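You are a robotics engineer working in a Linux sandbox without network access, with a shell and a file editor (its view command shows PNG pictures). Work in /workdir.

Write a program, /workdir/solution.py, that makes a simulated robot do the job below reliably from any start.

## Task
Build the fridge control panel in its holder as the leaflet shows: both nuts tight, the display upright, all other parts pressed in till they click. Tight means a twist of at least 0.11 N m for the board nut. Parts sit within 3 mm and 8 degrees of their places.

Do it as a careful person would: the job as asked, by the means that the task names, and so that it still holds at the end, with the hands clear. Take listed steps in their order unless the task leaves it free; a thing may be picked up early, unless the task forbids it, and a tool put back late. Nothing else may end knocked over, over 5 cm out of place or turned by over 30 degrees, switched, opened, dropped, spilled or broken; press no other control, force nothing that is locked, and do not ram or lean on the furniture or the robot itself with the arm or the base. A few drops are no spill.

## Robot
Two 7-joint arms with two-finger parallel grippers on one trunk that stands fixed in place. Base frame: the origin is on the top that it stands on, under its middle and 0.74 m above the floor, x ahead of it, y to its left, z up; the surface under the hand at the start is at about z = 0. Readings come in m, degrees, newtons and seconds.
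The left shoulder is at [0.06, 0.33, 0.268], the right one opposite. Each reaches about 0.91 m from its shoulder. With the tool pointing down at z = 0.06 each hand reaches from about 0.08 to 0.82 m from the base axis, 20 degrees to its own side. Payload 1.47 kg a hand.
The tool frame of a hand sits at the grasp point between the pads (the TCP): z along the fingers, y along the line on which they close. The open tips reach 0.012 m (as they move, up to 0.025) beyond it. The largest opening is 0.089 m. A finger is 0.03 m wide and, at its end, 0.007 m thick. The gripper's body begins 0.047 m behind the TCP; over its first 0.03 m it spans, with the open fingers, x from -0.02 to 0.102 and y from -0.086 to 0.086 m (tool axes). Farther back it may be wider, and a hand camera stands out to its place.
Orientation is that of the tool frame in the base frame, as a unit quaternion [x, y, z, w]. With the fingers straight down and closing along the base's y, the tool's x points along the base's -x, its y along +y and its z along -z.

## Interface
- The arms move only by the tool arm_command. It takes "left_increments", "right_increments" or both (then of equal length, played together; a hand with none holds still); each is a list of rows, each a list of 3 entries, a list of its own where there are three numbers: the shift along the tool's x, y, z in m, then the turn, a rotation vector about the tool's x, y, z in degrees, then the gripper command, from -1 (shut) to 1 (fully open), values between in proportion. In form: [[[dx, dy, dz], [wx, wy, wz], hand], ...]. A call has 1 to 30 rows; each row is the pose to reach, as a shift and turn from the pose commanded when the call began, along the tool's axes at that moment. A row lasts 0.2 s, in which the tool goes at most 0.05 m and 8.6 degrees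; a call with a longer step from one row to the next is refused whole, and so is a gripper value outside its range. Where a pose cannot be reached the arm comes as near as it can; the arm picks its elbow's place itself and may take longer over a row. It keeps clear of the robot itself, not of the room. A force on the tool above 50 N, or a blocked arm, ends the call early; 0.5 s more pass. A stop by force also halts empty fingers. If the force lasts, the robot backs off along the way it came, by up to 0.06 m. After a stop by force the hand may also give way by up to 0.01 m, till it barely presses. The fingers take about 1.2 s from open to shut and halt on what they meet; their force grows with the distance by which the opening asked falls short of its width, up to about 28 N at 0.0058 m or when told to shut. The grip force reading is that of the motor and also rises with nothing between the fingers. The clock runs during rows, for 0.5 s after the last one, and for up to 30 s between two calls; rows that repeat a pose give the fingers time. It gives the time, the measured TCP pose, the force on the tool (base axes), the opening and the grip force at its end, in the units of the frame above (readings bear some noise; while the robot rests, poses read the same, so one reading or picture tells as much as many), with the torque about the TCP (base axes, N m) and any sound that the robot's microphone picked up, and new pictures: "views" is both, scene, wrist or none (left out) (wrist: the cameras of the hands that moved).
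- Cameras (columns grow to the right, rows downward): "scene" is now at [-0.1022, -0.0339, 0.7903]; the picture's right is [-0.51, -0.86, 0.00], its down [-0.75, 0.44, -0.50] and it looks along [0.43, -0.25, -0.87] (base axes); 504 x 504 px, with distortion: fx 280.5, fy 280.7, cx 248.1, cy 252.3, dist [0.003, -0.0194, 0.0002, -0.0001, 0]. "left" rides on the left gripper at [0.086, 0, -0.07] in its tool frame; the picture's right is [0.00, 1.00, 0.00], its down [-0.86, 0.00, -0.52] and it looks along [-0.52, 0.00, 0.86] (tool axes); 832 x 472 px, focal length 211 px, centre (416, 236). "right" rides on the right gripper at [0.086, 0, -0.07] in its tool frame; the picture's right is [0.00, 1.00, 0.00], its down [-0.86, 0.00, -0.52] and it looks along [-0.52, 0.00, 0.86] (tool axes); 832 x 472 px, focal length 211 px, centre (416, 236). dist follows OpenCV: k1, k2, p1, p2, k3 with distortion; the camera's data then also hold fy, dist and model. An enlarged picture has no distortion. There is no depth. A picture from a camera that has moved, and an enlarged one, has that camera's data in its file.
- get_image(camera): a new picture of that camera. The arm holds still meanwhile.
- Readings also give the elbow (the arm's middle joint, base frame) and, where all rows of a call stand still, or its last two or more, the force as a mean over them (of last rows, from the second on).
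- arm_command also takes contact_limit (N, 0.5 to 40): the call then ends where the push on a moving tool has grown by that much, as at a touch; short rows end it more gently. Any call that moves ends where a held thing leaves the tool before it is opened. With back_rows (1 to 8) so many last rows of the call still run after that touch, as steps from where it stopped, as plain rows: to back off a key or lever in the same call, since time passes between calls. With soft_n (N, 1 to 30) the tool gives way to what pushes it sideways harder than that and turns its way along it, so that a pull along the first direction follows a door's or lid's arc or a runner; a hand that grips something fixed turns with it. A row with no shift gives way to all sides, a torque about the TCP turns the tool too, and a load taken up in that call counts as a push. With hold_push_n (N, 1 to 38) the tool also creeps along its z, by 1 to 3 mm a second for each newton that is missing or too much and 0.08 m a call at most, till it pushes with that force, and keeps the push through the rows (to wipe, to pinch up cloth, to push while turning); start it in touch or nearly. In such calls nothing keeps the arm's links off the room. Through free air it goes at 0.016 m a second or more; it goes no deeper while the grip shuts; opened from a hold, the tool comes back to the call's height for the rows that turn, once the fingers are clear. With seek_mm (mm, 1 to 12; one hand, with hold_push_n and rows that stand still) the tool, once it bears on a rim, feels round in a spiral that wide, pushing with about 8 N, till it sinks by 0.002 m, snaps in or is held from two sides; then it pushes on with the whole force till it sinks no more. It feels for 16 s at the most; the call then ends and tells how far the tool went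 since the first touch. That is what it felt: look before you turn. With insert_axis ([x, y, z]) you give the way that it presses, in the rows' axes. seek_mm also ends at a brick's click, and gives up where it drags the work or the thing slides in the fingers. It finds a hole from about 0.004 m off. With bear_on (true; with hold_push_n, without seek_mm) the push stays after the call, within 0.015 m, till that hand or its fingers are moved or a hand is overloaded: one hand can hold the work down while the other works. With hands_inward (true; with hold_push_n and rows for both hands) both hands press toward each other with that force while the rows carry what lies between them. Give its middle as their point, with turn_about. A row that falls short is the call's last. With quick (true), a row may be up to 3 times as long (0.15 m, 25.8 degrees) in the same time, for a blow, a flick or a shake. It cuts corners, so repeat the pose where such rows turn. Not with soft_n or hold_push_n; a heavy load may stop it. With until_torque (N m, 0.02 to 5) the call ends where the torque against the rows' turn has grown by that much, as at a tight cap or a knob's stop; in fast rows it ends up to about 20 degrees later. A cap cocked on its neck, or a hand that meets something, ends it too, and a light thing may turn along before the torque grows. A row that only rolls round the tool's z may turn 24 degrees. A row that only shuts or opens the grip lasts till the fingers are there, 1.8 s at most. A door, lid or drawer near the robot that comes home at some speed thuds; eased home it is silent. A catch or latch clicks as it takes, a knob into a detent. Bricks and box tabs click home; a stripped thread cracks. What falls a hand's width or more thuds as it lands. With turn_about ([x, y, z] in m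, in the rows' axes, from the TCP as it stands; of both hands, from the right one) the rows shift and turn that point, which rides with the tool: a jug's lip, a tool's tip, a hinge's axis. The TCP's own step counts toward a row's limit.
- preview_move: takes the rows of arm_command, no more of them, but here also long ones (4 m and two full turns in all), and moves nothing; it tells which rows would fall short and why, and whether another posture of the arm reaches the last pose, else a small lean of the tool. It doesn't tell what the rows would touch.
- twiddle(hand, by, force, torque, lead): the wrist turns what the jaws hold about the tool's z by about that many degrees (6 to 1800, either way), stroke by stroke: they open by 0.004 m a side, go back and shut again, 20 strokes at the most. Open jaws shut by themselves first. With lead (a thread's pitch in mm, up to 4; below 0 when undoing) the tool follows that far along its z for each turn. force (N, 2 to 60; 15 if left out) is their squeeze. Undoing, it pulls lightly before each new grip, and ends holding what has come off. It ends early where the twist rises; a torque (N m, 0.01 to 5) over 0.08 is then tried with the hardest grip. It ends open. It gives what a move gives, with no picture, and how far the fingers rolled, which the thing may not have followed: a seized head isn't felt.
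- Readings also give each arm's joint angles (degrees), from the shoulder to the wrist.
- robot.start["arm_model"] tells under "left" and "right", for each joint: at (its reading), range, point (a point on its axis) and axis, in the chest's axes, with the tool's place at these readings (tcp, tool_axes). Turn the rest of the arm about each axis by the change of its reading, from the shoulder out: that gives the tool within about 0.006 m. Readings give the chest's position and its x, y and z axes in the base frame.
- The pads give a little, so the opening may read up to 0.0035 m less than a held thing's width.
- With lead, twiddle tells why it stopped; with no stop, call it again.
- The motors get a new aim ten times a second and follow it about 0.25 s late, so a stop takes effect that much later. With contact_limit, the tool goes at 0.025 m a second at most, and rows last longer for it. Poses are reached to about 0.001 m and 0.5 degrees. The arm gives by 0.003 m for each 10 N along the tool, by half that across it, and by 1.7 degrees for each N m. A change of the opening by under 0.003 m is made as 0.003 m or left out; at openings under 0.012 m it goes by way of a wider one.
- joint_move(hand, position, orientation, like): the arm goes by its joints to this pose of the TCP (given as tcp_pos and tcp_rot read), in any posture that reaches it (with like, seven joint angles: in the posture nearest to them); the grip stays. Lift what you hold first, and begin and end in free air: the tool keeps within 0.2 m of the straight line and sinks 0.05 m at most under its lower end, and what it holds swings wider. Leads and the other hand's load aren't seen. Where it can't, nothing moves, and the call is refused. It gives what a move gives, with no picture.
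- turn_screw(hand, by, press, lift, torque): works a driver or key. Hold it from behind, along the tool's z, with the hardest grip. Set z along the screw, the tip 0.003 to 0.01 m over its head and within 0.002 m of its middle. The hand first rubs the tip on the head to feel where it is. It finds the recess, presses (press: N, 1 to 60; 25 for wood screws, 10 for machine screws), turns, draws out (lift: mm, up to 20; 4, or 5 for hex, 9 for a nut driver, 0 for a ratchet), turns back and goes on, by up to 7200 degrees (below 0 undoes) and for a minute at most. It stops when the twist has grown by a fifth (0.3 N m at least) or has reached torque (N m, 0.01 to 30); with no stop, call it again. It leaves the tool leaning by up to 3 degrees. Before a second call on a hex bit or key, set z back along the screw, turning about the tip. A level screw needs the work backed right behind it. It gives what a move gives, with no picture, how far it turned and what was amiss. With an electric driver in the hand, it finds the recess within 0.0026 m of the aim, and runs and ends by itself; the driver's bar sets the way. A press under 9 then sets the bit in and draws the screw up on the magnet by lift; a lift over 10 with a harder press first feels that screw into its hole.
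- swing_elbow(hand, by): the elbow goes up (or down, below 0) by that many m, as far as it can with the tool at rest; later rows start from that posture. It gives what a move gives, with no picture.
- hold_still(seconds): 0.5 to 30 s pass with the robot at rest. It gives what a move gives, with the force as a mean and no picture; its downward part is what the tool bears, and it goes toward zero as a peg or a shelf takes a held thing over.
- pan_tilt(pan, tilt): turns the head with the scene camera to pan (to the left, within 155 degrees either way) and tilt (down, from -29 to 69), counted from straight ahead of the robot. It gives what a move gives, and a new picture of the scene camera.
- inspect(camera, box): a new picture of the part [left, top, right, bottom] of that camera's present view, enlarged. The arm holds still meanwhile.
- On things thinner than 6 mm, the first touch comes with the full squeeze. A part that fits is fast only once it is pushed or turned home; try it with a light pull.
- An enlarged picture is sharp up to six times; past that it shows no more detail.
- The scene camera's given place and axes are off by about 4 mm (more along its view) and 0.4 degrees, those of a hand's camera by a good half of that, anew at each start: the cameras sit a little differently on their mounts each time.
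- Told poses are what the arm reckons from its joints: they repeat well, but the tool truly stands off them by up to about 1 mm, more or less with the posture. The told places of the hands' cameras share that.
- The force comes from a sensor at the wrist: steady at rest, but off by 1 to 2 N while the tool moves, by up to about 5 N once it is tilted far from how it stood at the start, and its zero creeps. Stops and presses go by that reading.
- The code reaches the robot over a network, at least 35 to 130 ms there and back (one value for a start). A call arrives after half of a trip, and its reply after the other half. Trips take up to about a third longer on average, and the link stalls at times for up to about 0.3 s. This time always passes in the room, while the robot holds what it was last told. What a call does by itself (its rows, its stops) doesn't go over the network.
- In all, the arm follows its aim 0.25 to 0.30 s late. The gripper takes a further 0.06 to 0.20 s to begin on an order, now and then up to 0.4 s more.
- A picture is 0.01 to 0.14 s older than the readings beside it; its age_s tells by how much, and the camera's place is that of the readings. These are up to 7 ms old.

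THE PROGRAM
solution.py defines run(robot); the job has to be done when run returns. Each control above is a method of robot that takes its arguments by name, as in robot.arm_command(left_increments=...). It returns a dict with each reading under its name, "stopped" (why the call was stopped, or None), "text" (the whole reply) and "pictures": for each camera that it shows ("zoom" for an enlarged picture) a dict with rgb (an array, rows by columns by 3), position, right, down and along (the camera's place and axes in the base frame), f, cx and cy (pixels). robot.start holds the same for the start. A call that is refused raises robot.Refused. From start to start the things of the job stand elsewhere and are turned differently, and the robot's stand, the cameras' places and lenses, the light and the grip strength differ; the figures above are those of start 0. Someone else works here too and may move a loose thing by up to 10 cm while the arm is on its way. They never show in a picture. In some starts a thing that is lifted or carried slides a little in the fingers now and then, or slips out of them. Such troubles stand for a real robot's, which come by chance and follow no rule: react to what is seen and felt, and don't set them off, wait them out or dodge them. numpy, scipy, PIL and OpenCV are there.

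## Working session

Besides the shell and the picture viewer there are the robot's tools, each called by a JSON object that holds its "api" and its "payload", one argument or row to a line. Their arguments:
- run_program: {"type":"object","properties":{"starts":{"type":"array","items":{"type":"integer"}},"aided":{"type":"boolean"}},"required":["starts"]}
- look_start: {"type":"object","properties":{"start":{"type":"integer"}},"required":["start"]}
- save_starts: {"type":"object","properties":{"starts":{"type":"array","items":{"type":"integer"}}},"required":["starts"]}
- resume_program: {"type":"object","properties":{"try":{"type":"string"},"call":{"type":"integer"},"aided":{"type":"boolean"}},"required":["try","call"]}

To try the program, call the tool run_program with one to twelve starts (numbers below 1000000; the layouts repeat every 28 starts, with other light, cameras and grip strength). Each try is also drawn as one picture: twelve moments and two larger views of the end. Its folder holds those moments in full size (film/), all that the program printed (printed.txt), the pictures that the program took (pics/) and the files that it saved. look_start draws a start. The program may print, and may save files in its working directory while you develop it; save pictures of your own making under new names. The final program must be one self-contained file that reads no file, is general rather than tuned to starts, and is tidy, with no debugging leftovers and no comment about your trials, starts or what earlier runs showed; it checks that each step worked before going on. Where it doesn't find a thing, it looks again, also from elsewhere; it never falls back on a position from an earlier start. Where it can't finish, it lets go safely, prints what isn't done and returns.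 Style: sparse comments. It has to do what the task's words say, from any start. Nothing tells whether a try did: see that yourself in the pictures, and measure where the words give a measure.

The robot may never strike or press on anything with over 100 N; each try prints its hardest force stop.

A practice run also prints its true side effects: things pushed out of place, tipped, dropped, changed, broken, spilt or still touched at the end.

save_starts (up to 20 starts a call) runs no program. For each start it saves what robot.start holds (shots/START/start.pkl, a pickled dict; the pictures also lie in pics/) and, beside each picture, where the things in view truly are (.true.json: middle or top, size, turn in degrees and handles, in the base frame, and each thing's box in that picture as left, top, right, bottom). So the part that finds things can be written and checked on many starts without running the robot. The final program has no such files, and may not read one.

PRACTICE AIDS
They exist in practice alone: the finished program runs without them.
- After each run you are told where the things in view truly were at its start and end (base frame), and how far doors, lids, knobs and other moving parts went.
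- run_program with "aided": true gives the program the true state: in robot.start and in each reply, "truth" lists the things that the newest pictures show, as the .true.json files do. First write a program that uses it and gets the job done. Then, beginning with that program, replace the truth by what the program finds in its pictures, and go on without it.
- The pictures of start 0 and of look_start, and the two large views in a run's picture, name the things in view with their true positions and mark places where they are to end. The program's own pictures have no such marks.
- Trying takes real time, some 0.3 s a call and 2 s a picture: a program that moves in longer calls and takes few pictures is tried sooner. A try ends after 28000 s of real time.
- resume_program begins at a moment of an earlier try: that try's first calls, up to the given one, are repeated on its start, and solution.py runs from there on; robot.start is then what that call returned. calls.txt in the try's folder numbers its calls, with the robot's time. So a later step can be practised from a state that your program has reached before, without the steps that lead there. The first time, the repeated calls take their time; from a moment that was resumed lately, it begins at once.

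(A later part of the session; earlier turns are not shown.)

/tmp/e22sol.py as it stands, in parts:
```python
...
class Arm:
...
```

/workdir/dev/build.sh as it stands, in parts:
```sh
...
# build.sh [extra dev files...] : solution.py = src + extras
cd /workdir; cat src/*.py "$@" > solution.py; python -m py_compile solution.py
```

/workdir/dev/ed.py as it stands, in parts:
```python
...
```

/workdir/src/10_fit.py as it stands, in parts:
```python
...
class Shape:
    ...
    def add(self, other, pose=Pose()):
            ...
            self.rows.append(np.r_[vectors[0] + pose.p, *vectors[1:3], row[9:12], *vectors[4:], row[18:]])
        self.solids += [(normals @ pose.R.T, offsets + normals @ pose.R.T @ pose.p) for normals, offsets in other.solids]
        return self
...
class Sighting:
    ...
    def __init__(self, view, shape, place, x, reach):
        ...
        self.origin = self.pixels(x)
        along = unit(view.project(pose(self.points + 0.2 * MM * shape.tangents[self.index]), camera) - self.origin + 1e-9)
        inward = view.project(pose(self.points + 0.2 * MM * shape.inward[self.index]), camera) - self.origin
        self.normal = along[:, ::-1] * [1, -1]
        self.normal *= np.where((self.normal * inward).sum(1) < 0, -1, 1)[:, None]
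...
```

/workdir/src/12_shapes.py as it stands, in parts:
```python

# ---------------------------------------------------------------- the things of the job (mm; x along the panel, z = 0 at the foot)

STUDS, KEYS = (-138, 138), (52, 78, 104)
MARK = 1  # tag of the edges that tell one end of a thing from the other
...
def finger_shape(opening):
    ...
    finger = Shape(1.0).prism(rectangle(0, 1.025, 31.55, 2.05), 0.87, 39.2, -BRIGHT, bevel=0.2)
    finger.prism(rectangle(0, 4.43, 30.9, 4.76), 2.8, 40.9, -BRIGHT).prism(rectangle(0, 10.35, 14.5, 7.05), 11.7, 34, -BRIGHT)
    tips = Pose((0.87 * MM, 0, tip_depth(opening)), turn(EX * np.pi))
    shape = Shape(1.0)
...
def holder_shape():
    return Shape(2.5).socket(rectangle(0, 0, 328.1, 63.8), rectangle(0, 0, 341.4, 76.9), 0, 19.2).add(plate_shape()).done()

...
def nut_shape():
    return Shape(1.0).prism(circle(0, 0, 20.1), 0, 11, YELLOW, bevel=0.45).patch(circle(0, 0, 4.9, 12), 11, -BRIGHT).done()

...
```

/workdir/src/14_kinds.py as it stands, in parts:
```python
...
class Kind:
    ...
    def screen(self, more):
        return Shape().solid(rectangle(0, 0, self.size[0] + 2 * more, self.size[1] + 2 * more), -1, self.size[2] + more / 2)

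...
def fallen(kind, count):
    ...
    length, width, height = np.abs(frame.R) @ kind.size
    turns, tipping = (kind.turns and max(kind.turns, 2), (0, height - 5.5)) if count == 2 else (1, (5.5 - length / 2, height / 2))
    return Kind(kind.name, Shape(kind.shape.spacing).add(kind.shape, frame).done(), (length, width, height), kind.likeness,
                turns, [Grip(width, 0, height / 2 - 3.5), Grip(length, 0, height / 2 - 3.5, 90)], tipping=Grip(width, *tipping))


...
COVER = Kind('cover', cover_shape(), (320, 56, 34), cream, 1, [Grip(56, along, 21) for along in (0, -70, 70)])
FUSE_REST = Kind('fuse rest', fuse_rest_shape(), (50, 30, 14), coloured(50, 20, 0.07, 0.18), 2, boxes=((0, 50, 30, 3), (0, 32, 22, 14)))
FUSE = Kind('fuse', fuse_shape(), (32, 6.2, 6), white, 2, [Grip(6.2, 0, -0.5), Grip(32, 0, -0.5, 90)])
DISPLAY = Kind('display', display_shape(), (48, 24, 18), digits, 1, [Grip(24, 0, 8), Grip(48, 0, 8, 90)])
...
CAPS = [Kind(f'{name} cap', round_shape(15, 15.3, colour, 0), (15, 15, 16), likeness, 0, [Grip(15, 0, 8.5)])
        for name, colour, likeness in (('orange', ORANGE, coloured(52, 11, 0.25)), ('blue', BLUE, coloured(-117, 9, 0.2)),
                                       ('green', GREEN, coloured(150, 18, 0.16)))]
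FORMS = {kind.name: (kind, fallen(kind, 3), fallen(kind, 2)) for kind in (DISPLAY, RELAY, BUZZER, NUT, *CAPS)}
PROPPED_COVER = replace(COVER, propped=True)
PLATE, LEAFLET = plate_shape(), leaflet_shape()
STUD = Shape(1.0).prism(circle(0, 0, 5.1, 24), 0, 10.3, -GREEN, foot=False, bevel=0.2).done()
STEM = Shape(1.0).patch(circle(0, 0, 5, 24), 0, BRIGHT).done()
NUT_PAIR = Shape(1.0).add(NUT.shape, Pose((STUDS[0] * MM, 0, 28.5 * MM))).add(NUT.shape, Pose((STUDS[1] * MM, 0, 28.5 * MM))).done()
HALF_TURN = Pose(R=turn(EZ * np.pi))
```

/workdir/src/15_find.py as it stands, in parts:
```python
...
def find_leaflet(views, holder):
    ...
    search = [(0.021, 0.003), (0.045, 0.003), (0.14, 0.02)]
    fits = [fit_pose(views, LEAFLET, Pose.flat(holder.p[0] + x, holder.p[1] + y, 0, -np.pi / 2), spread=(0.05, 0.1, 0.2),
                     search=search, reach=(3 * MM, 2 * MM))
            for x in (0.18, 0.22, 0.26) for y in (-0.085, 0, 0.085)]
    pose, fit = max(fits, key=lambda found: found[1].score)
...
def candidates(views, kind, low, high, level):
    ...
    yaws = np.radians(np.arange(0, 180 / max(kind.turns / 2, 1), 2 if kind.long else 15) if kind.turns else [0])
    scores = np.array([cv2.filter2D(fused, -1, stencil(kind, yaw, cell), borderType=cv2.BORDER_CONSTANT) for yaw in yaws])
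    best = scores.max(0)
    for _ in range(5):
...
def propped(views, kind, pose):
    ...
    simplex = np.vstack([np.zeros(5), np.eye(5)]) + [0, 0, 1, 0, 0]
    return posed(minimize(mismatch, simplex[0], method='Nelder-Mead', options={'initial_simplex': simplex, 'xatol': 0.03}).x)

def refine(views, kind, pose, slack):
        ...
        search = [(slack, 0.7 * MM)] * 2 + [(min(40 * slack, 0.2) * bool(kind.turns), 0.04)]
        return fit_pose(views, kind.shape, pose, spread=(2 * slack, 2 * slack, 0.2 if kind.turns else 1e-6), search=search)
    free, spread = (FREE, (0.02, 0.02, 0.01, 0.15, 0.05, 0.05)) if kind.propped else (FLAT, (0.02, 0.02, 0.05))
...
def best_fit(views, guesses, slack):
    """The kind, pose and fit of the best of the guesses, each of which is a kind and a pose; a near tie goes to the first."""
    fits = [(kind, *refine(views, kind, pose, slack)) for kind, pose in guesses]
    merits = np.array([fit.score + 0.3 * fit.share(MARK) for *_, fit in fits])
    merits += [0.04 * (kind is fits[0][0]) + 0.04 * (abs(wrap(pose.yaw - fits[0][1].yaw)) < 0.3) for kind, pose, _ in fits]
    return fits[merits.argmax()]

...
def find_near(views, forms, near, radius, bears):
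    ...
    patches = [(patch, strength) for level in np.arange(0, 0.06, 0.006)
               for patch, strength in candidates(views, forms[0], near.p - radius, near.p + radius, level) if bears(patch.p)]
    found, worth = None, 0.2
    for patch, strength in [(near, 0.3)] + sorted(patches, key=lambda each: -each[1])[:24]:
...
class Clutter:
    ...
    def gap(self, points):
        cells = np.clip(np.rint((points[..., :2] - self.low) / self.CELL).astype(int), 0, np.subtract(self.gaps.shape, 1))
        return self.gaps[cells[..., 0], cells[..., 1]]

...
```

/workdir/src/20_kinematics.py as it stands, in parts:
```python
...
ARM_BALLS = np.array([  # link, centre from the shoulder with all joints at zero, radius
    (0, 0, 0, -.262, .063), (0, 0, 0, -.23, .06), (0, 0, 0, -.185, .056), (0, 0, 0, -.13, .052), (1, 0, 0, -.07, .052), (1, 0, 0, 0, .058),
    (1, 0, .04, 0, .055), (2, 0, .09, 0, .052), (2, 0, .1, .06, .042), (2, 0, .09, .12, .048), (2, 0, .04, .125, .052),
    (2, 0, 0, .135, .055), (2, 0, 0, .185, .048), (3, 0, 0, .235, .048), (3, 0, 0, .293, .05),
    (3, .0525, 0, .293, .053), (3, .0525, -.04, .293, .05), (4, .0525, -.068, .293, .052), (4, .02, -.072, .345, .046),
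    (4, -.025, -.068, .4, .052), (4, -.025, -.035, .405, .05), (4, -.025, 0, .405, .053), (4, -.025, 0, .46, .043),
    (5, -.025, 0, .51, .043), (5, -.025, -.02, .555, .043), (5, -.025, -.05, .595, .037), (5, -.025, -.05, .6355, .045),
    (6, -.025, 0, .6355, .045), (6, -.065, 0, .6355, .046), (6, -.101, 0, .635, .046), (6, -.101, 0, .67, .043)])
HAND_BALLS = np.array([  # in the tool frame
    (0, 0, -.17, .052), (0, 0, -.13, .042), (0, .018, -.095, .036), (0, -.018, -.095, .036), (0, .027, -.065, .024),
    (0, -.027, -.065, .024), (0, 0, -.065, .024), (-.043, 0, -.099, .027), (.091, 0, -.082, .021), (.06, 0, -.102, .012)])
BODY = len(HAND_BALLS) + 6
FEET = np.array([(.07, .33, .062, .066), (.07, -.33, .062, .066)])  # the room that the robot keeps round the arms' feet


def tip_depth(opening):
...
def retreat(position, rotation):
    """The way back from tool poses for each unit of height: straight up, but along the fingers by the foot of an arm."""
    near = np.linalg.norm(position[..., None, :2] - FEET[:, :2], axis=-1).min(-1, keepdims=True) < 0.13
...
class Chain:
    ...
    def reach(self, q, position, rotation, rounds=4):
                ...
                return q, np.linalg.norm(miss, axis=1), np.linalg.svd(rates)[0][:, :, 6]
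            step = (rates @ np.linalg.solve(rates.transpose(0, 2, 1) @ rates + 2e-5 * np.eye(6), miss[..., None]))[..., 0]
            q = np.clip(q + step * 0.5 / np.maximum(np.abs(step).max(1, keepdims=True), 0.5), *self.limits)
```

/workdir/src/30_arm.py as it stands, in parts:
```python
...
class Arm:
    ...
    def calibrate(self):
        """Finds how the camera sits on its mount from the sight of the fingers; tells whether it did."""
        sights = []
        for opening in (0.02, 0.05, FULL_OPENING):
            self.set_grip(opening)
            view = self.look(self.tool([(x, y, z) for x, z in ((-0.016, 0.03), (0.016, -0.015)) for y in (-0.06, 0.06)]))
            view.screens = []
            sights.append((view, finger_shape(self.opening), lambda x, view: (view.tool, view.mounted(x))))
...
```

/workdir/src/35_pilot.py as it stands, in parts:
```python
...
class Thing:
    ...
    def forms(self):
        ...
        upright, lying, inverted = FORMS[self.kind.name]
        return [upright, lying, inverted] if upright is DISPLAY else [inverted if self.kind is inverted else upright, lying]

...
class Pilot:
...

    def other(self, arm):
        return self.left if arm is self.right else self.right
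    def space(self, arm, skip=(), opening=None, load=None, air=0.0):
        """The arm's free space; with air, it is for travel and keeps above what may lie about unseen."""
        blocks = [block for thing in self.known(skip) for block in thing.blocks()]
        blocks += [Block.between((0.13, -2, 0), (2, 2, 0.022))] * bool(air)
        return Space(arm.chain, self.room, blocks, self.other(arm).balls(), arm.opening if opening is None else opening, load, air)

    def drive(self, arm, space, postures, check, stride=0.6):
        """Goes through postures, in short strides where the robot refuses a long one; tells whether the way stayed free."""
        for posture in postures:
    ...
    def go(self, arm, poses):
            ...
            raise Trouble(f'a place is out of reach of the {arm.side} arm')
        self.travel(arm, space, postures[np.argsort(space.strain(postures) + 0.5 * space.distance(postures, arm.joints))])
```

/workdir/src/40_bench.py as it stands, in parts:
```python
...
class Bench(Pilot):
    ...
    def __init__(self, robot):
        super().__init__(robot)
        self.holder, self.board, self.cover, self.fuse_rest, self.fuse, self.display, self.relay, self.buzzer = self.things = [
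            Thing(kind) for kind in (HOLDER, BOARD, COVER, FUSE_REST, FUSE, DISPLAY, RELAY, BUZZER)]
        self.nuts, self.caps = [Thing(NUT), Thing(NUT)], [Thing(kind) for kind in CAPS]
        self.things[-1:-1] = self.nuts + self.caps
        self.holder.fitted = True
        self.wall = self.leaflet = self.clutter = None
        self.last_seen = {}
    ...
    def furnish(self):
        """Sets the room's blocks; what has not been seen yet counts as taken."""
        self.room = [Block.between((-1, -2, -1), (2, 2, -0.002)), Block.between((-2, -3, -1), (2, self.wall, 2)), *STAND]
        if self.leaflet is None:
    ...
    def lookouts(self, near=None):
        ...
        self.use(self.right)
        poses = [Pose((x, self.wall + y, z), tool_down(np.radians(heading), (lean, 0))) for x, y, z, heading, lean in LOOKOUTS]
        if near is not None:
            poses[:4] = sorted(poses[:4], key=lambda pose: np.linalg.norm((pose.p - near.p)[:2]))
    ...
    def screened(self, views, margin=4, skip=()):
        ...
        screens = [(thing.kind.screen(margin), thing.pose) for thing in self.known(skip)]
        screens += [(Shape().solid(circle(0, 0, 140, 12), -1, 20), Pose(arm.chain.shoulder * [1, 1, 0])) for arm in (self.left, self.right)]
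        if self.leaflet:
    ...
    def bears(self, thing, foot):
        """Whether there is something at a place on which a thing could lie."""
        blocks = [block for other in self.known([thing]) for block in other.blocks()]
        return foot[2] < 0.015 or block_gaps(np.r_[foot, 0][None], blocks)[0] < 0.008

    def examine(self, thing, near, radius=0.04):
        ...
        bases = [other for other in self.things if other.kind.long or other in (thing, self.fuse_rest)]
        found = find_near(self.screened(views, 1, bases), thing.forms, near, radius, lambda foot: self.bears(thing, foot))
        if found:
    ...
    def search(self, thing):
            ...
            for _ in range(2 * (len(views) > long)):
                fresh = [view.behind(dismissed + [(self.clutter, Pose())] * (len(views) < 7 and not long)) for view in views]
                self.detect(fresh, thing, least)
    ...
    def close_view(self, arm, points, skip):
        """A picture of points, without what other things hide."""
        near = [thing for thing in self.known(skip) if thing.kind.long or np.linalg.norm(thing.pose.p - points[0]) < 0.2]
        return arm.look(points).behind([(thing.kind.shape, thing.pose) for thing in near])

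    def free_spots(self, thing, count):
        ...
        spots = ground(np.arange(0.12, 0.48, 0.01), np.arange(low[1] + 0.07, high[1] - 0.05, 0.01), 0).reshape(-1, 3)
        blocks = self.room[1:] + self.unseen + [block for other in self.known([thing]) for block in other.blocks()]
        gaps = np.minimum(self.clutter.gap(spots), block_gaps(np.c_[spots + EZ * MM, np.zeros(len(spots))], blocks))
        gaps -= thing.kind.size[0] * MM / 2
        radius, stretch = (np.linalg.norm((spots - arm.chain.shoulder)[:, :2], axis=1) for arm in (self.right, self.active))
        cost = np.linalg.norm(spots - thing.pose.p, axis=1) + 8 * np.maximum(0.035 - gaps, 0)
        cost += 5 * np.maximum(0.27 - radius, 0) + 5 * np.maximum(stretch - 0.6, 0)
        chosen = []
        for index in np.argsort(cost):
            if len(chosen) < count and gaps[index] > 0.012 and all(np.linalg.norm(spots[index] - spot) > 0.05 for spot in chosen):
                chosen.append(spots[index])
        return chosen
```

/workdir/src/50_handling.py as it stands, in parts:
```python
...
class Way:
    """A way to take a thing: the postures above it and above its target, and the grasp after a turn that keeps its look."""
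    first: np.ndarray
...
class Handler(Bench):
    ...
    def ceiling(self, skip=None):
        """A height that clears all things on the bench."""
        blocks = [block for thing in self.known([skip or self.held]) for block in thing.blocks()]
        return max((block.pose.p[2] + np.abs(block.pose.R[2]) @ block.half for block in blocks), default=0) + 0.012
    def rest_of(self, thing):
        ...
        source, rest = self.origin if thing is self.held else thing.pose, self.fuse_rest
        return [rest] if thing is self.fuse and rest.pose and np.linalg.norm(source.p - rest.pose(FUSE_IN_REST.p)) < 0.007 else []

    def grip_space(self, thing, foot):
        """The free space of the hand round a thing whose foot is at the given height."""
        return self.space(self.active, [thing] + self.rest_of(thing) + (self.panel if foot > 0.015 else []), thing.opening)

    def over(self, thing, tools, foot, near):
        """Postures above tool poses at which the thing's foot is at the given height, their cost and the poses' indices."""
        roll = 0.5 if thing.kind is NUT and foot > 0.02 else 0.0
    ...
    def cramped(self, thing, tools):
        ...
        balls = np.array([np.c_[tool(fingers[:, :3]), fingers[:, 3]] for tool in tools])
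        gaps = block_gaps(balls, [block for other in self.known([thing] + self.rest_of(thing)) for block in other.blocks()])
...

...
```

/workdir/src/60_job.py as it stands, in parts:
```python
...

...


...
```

```bash
cd /workdir && mkdir -p keep/036pre && cp -r src keep/036pre/ && cat > /tmp/tidy.py <<'E'
import glob
F={f[4:6]:f for f in glob.glob('src/*.py')}
T={k:open(f).read() for k,f in F.items()}
def r(k,a,b):
    assert T[k].count(a)==1,(k,a,T[k].count(a)); T[k]=T[k].replace(a,b)
r('10',"        self.solids += [(normals @ pose.R.T, offsets + normals @ pose.R.T @ pose.p) for normals, offsets in other.solids]",
"        for normals, offsets in other.solids:\n            self.solids.append((normals @ pose.R.T, offsets + normals @ pose.R.T @ pose.p))")
r('10',"""        along = unit(view.project(pose(self.points + 0.2 * MM * shape.tangents[self.index]), camera) - self.origin + 1e-9)
        inward = view.project(pose(self.points + 0.2 * MM * shape.inward[self.index]), camera) - self.origin
""","""        along, inward = (view.project(pose(self.points + 0.2 * MM * way[self.index]), camera) - self.origin
                         for way in (shape.tangents, shape.inward))
        along = unit(along + 1e-9)
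""")
r('12',"the things of the job (mm; x along the panel, z = 0 at the foot)\n","the things of the job\n# Lengths are in mm; x runs along the panel, and z is 0 at a thing's foot.\n")
r('12',"2.8, 40.9, -BRIGHT).prism(","2.8, 40.9, -BRIGHT)\n    finger.prism(")
r('12',"    return Shape(2.5).socket(rectangle(0, 0, 328.1, 63.8), rectangle(0, 0, 341.4, 76.9), 0, 19.2).add(plate_shape()).done()",
"    frame = Shape(2.5).socket(rectangle(0, 0, 328.1, 63.8), rectangle(0, 0, 341.4, 76.9), 0, 19.2)\n    return frame.add(plate_shape()).done()")
r('12',"    return Shape(1.0).prism(circle(0, 0, 20.1), 0, 11, YELLOW, bevel=0.45).patch(circle(0, 0, 4.9, 12), 11, -BRIGHT).done()",
"""    shape = Shape(1.0).prism(circle(0, 0, 20.1), 0, 11, YELLOW, bevel=0.45)
    return shape.patch(circle(0, 0, 4.9, 12), 11, -BRIGHT).done()


def nut_pair_shape():
    shape = Shape(1.0)
    for stud in STUDS:
        shape.add(nut_shape(), Pose((stud * MM, 0, 28.5 * MM)))
    return shape.done()""")
r('14',"NUT_PAIR = Shape(1.0).add(NUT.shape, Pose((STUDS[0] * MM, 0, 28.5 * MM))).add(NUT.shape, Pose((STUDS[1] * MM, 0, 28.5 * MM))).done()\n","")
r('14',"PLATE, LEAFLET = plate_shape(), leaflet_shape()","PLATE, NUT_PAIR, LEAFLET = plate_shape(), nut_pair_shape(), leaflet_shape()")
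r('14',"        return Shape().solid(rectangle(0, 0, self.size[0] + 2 * more, self.size[1] + 2 * more), -1, self.size[2] + more / 2)",
"        length, width, height = self.size\n        return Shape().solid(rectangle(0, 0, length + 2 * more, width + 2 * more), -1, height + more / 2)")
r('14',"""    turns, tipping = (kind.turns and max(kind.turns, 2), (0, height - 5.5)) if count == 2 else (1, (5.5 - length / 2, height / 2))
    return Kind(kind.name, Shape(kind.shape.spacing).add(kind.shape, frame).done(), (length, width, height), kind.likeness,
                turns, [Grip(width, 0, height / 2 - 3.5), Grip(length, 0, height / 2 - 3.5, 90)], tipping=Grip(width, *tipping))
""","""    shape = Shape(kind.shape.spacing).add(kind.shape, frame).done()
    grips = [Grip(width, 0, height / 2 - 3.5), Grip(length, 0, height / 2 - 3.5, 90)]
    if count == 2:
        turns, tipping = kind.turns and max(kind.turns, 2), Grip(width, 0, height - 5.5)
    else:
        turns, tipping = 1, Grip(width, 5.5 - length / 2, height / 2)
    return Kind(kind.name, shape, (length, width, height), kind.likeness, turns, grips, tipping=tipping)
""")
r('14',"coloured(50, 20, 0.07, 0.18), 2, boxes=","coloured(50, 20, 0.07, 0.18), 2,\n                 boxes=")
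r('14',"coloured(52, 11, 0.25)), ('blue'","coloured(52, 11, 0.25)),\n                                       ('blue'")
r('15',"""    fits = [fit_pose(views, LEAFLET, Pose.flat(holder.p[0] + x, holder.p[1] + y, 0, -np.pi / 2), spread=(0.05, 0.1, 0.2),
                     search=search, reach=(3 * MM, 2 * MM))
""","""    fits = [fit_pose(views, LEAFLET, Pose.flat(holder.p[0] + x, holder.p[1] + y, 0, -np.pi / 2),
                     spread=(0.05, 0.1, 0.2), search=search, reach=(3 * MM, 2 * MM))
""")
r('15',"borderType=cv2.BORDER_CONSTANT) for yaw in yaws])","borderType=cv2.BORDER_CONSTANT)\n                       for yaw in yaws])")
r('15',"    return posed(minimize(mismatch, simplex[0], method='Nelder-Mead', options={'initial_simplex': simplex, 'xatol': 0.03}).x)",
"    options = {'initial_simplex': simplex, 'xatol': 0.03}\n    return posed(minimize(mismatch, simplex[0], method='Nelder-Mead', options=options).x)")
r('15',"pose, spread=(2 * slack, 2 * slack, 0.2 if kind.turns else 1e-6), search=search)","pose, FLAT, (2 * slack, 2 * slack, 0.2 if kind.turns else 1e-6), search)")
r('15',"The kind, pose and fit of the best of the guesses, each of which is a kind and a pose; a near tie goes to the first.","The kind, pose and fit of the best guess, each being a kind and a pose; a near tie goes to the first.")
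r('15',"    merits += [0.04 * (kind is fits[0][0]) + 0.04 * (abs(wrap(pose.yaw - fits[0][1].yaw)) < 0.3) for kind, pose, _ in fits]",
"    merits += [0.04 * (kind is fits[0][0]) + 0.04 * (abs(wrap(pose.yaw - fits[0][1].yaw)) < 0.3)\n               for kind, pose, _ in fits]")
r('15',"near.p + radius, level) if bears(patch.p)]","near.p + radius, level)\n               if bears(patch.p)]")
r('15',"""        cells = np.clip(np.rint((points[..., :2] - self.low) / self.CELL).astype(int), 0, np.subtract(self.gaps.shape, 1))
""","""        cells = np.rint((points[..., :2] - self.low) / self.CELL).astype(int)
        cells = np.clip(cells, 0, np.subtract(self.gaps.shape, 1))
""")
i=T['20'].index("    (0, 0, 0, -.262"); j=T['20'].index("BODY = ")
T['20']=T['20'][:i]+"""    (0, 0, 0, -.262, .063), (0, 0, 0, -.23, .06), (0, 0, 0, -.185, .056), (0, 0, 0, -.13, .052),
    (1, 0, 0, -.07, .052), (1, 0, 0, 0, .058), (1, 0, .04, 0, .055),
    (2, 0, .09, 0, .052), (2, 0, .1, .06, .042), (2, 0, .09, .12, .048), (2, 0, .04, .125, .052),
    (2, 0, 0, .135, .055), (2, 0, 0, .185, .048),
    (3, 0, 0, .235, .048), (3, 0, 0, .293, .05), (3, .0525, 0, .293, .053), (3, .0525, -.04, .293, .05),
    (4, .0525, -.068, .293, .052), (4, .02, -.072, .345, .046), (4, -.025, -.068, .4, .052),
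    (4, -.025, -.035, .405, .05), (4, -.025, 0, .405, .053), (4, -.025, 0, .46, .043),
    (5, -.025, 0, .51, .043), (5, -.025, -.02, .555, .043), (5, -.025, -.05, .595, .037), (5, -.025, -.05, .6355, .045),
    (6, -.025, 0, .6355, .045), (6, -.065, 0, .6355, .046), (6, -.101, 0, .635, .046), (6, -.101, 0, .67, .043)])
HAND_BALLS = np.array([  # in the tool frame
    (0, 0, -.17, .052), (0, 0, -.13, .042), (0, .018, -.095, .036), (0, -.018, -.095, .036),
    (0, .027, -.065, .024), (0, -.027, -.065, .024), (0, 0, -.065, .024), (-.043, 0, -.099, .027),
    (.091, 0, -.082, .021), (.06, 0, -.102, .012)])
"""+T['20'][j:]
r('20',"# the room that the robot keeps round the arms' feet","# the room taken by the arms' feet")
r('20',"The way back from tool poses for each unit of height: straight up, but along the fingers by the foot of an arm.","The way back from tool poses for each unit of height: straight up, but along the fingers by an arm's foot.")
r('20',"""            step = (rates @ np.linalg.solve(rates.transpose(0, 2, 1) @ rates + 2e-5 * np.eye(6), miss[..., None]))[..., 0]
""","""            damped = rates.transpose(0, 2, 1) @ rates + 2e-5 * np.eye(6)
            step = (rates @ np.linalg.solve(damped, miss[..., None]))[..., 0]
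""")
r('30',"""            view = self.look(self.tool([(x, y, z) for x, z in ((-0.016, 0.03), (0.016, -0.015)) for y in (-0.06, 0.06)]))
""","""            view = self.look(self.tool(corners))
""")
r('30',"        sights = []\n","        sights, corners = [], [(x, y, z) for x, z in ((-0.016, 0.03), (0.016, -0.015)) for y in (-0.06, 0.06)]\n")
r('35',"        return [upright, lying, inverted] if upright is DISPLAY else [inverted if self.kind is inverted else upright, lying]",
"        if upright is DISPLAY:\n            return [upright, lying, inverted]\n        return [inverted if self.kind is inverted else upright, lying]")
r('35',"        return Space(arm.chain, self.room, blocks, self.other(arm).balls(), arm.opening if opening is None else opening, load, air)",
"        opening = arm.opening if opening is None else opening\n        return Space(arm.chain, self.room, blocks, self.other(arm).balls(), opening, load, air)")
r('35',"Goes through postures, in short strides where the robot refuses a long one; tells whether the way stayed free.","Goes through postures, in short strides where a long one is refused; tells whether the way stayed free.")
r('35',"        self.travel(arm, space, postures[np.argsort(space.strain(postures) + 0.5 * space.distance(postures, arm.joints))])",
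"        cost = space.strain(postures) + 0.5 * space.distance(postures, arm.joints)\n        self.travel(arm, space, postures[np.argsort(cost)])")
r('40',"""        self.holder, self.board, self.cover, self.fuse_rest, self.fuse, self.display, self.relay, self.buzzer = self.things = [
            Thing(kind) for kind in (HOLDER, BOARD, COVER, FUSE_REST, FUSE, DISPLAY, RELAY, BUZZER)]
        self.nuts, self.caps = [Thing(NUT), Thing(NUT)], [Thing(kind) for kind in CAPS]
        self.things[-1:-1] = self.nuts + self.caps
        self.holder.fitted = True
""","""        self.holder, self.board, self.cover = Thing(HOLDER, fitted=True), Thing(BOARD), Thing(COVER)
        self.fuse_rest, self.fuse = Thing(FUSE_REST), Thing(FUSE)
        self.display, self.relay, self.buzzer = Thing(DISPLAY), Thing(RELAY), Thing(BUZZER)
        self.nuts, self.caps = [Thing(NUT), Thing(NUT)], [Thing(kind) for kind in CAPS]
        self.things = [self.holder, self.board, self.cover, self.fuse_rest, self.fuse, self.display, self.relay,
                       *self.nuts, *self.caps, self.buzzer]
""")
r('40',"        self.room = [Block.between((-1, -2, -1), (2, 2, -0.002)), Block.between((-2, -3, -1), (2, self.wall, 2)), *STAND]",
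"        bench, wall = Block.between((-1, -2, -1), (2, 2, -0.002)), Block.between((-2, -3, -1), (2, self.wall, 2))\n        self.room = [bench, wall, *STAND]")
r('40',"(lean, 0))) for x, y, z, heading, lean in LOOKOUTS]","(lean, 0)))\n                 for x, y, z, heading, lean in LOOKOUTS]")
r('40',"        screens += [(Shape().solid(circle(0, 0, 140, 12), -1, 20), Pose(arm.chain.shoulder * [1, 1, 0])) for arm in (self.left, self.right)]",
"        foot = Shape().solid(circle(0, 0, 140, 12), -1, 20)\n        screens += [(foot, Pose(arm.chain.shoulder * [1, 1, 0])) for arm in (self.left, self.right)]")
r('40',"        found = find_near(self.screened(views, 1, bases), thing.forms, near, radius, lambda foot: self.bears(thing, foot))",
"        views = self.screened(views, 1, bases)\n        found = find_near(views, thing.forms, near, radius, lambda foot: self.bears(thing, foot))")
r('40',"                fresh = [view.behind(dismissed + [(self.clutter, Pose())] * (len(views) < 7 and not long)) for view in views]",
"                screens = dismissed + [(self.clutter, Pose())] * (len(views) < 7 and not long)\n                fresh = [view.behind(screens) for view in views]")
r('40',"        near = [thing for thing in self.known(skip) if thing.kind.long or","        near = [thing for thing in self.known(skip)\n                if thing.kind.long or")
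r('40',"[:, :2], axis=1) for arm in (self.right, self.active))","[:, :2], axis=1)\n                           for arm in (self.right, self.active))")
r('40',"""        for index in np.argsort(cost):
            if len(chosen) < count and gaps[index] > 0.012 and all(np.linalg.norm(spots[index] - spot) > 0.05 for spot in chosen):
                chosen.append(spots[index])
""","""        for spot in spots[gaps > 0.012][np.argsort(cost[gaps > 0.012])]:
            if len(chosen) < count and all(np.linalg.norm(spot - other) > 0.05 for other in chosen):
                chosen.append(spot)
""")
r('50',"A way to take a thing: the postures above it and above its target, and the grasp after a turn that keeps its look.","How to take a thing: the postures above it and its target, and the grasp after a turn that keeps its look.")
r('50',"        return [rest] if thing is self.fuse and rest.pose and np.linalg.norm(source.p - rest.pose(FUSE_IN_REST.p)) < 0.007 else []",
"        inside = thing is self.fuse and rest.pose and np.linalg.norm(source.p - rest.pose(FUSE_IN_REST.p)) < 0.007\n        return [rest] if inside else []")
r('50',"        return self.space(self.active, [thing] + self.rest_of(thing) + (self.panel if foot > 0.015 else []), thing.opening)",
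"        skip = [thing] + self.rest_of(thing) + (self.panel if foot > 0.015 else [])\n        return self.space(self.active, skip, thing.opening)")
r('50',"Postures above tool poses at which the thing's foot is at the given height, their cost and the poses' indices.","Postures above tool poses that put the thing's foot at the given height, their cost and the poses' indices.")
r('50',"        gaps = block_gaps(balls, [block for other in self.known([thing] + self.rest_of(thing)) for block in other.blocks()])",
"        gaps = block_gaps(balls, self.blocks([thing] + self.rest_of(thing)))")
r('50',"        order = [i for i in index[np.argsort(cost)][np.sort(cost) < cost.min(initial=9) + 0.7] if not self.has_failed(tools[i])]\n        return [stages[i] for i in sorted({i // len(stances) for i in order})[:24]]",
"        handy = [i for i in index[cost < cost.min(initial=9) + 0.7] if not self.has_failed(tools[i])]\n        return [stages[i] for i in sorted({i // len(stances) for i in handy})[:24]]")
r('50',"        postures, cost, index = self.over(thing, [target @ self.hold.inv() for target in targets], targets[0].p[2], near)",
"        tools = [target @ self.hold.inv() for target in targets]\n        postures, cost, index = self.over(thing, tools, targets[0].p[2], near)")
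r('35',"""    def other(self, arm):""","""    def blocks(self, skip=()):
        return [block for thing in self.known(skip) for block in thing.blocks()]

    def other(self, arm):""")
r('35',"""        blocks = [block for thing in self.known(skip) for block in thing.blocks()]
        blocks += [Block.between((0.13, -2, 0), (2, 2, 0.022))] * bool(air)
""","""        blocks = self.blocks(skip) + [Block.between((0.13, -2, 0), (2, 2, 0.022))] * bool(air)
""")
r('40',"""        blocks = [block for other in self.known([thing]) for block in other.blocks()]
        return foot[2] < 0.015 or block_gaps(np.r_[foot, 0][None], blocks)[0] < 0.008""","""        return foot[2] < 0.015 or block_gaps(np.r_[foot, 0][None], self.blocks([thing]))[0] < 0.008""")
r('40',"self.unseen + [block for other in self.known([thing]) for block in other.blocks()]","self.unseen + self.blocks([thing])")
r('50',"blocks = [block for thing in self.known([skip or self.held]) for block in thing.blocks()]","blocks = self.blocks([skip or self.held])")
r('60',"(STEM, 32, 0.6)) for cap, along","(STEM, 32, 0.6))\n                         for cap, along")
r('60',"Finds the held thing in a view and returns its pose; a small one can only have slid down since it was gripped.","Finds the held thing in a view and returns its pose; a small one can only have slid down in the grip.")
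r('60',"        pose, fit = fit_pose([view], base.kind.shape, base.pose, FLAT, (0.003, 0.003, 0.005), [(3 * MM, 0.6 * MM)] * 2 + [(0, 1)])",
"        search = [(3 * MM, 0.6 * MM)] * 2 + [(0, 1)]\n        pose, fit = fit_pose([view], base.kind.shape, base.pose, FLAT, (0.003, 0.003, 0.005), search)")
r('60',"count % 4 == 0 and thing in (self.buzzer, self.relay, self.display, *self.caps):","count % 4 == 0 and may_rub:")
r('60',"        goal, pin = self.aim(seat, None)\n","        may_rub = thing in (self.buzzer, self.relay, self.display, *self.caps)\n        goal, pin = self.aim(seat, None)\n")
r('60',"Takes the shut fingers to above a part in its seat; returns the tool pose at which they touch it when it is home.","Takes the shut fingers to above a part in its seat; returns the pose in which they touch it once home.")
r('60',"Takes a new grip of a nut and turns it up to a tool pose; tells whether the twist rose by torque before that.","Grips a nut anew and turns it up to a tool pose; tells whether the twist rose by torque before that.")
r('60',"        arm.command([(0 * EZ, 0 * EZ, NUT_OPENING), *((-down, -EZ * angle, NUT_OPENING) for angle in back), (-down, -EZ * SWEEP, 0)])",
"        arm.command([(0 * EZ, 0 * EZ, NUT_OPENING), *((-down, -EZ * angle, NUT_OPENING) for angle in back),\n                     (-down, -EZ * SWEEP, 0)])")
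r('60',"""        except Trouble:
            if self.holding():
                arm.sink(max(self.held.pose.p[2], 0) + 0.005, 0.003, 2)
                self.release()
                arm.shift(EZ * 0.05)
""","""        except Trouble:
            with contextlib.suppress(Trouble):
                if self.holding():
                    arm.sink(max(self.held.pose.p[2], 0) + 0.005, 0.003, 2)
                    self.release()
                arm.shift(EZ * 0.05)
""")
for k in T: T[k]=('' if k=='00' else '\n\n')+T[k].strip('\n')+'\n'
for k,f in F.items(): open(f,'w').write(T[k])
E
python /tmp/tidy.py && bash dev/build.sh && awk 'length($0)>120{print FILENAME":"FNR": "length($0)": "$0}' src/*.py; time python dev/smoke.py 0 | tail -5
```

```text
src/50_handling.py:69: 121:         """Postures above tool poses that put the thing's foot at the given height, their cost and the poses' indices."""
0 no nut
0 done 42
real	0m42.888s
user	0m36.457s
sys	0m6.371s
```

```bash
cd /workdir && python - <<'E'
import sys; sys.path.insert(0,'dev')
from ed import sub
sub('src/50_handling.py',"Postures above tool poses that put the thing's foot at the given height,","Postures above tool poses that put the thing's foot at a given height,")
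E
cat dev/e33.py; bash dev/build.sh dev/spy.py dev/e33.py dev/logwrap.py
```

```text
# ---- experiment: first try beside the aim, then seek
_play = Arm.play
def _play2(s, poses, **k):
    if 'seek_mm' not in k: return _play(s, poses, **k)
    t0, p0 = _S['t'], s.tool.p
    r = _play(s, poses, **k); B = _S['b']
    _say('SEEK', B.held.kind.name, f"{_S['t']-t0:.1f}s", 'moved', (s.tool.p - p0) * 1e3, 'F', s.force, r.get('heard'), str(r['stopped'])[30:70])
    if _S['truth']:
        s.look(s.tool(NUT.corners(.02))); _say('   after', _truth(B.held.kind, s.tool @ B.hold))
    return r
Arm.play = _play2
_in = Builder.install
def _install(s, t):
    _S['b'] = s; return _in(s, t)
Builder.install = _install
```

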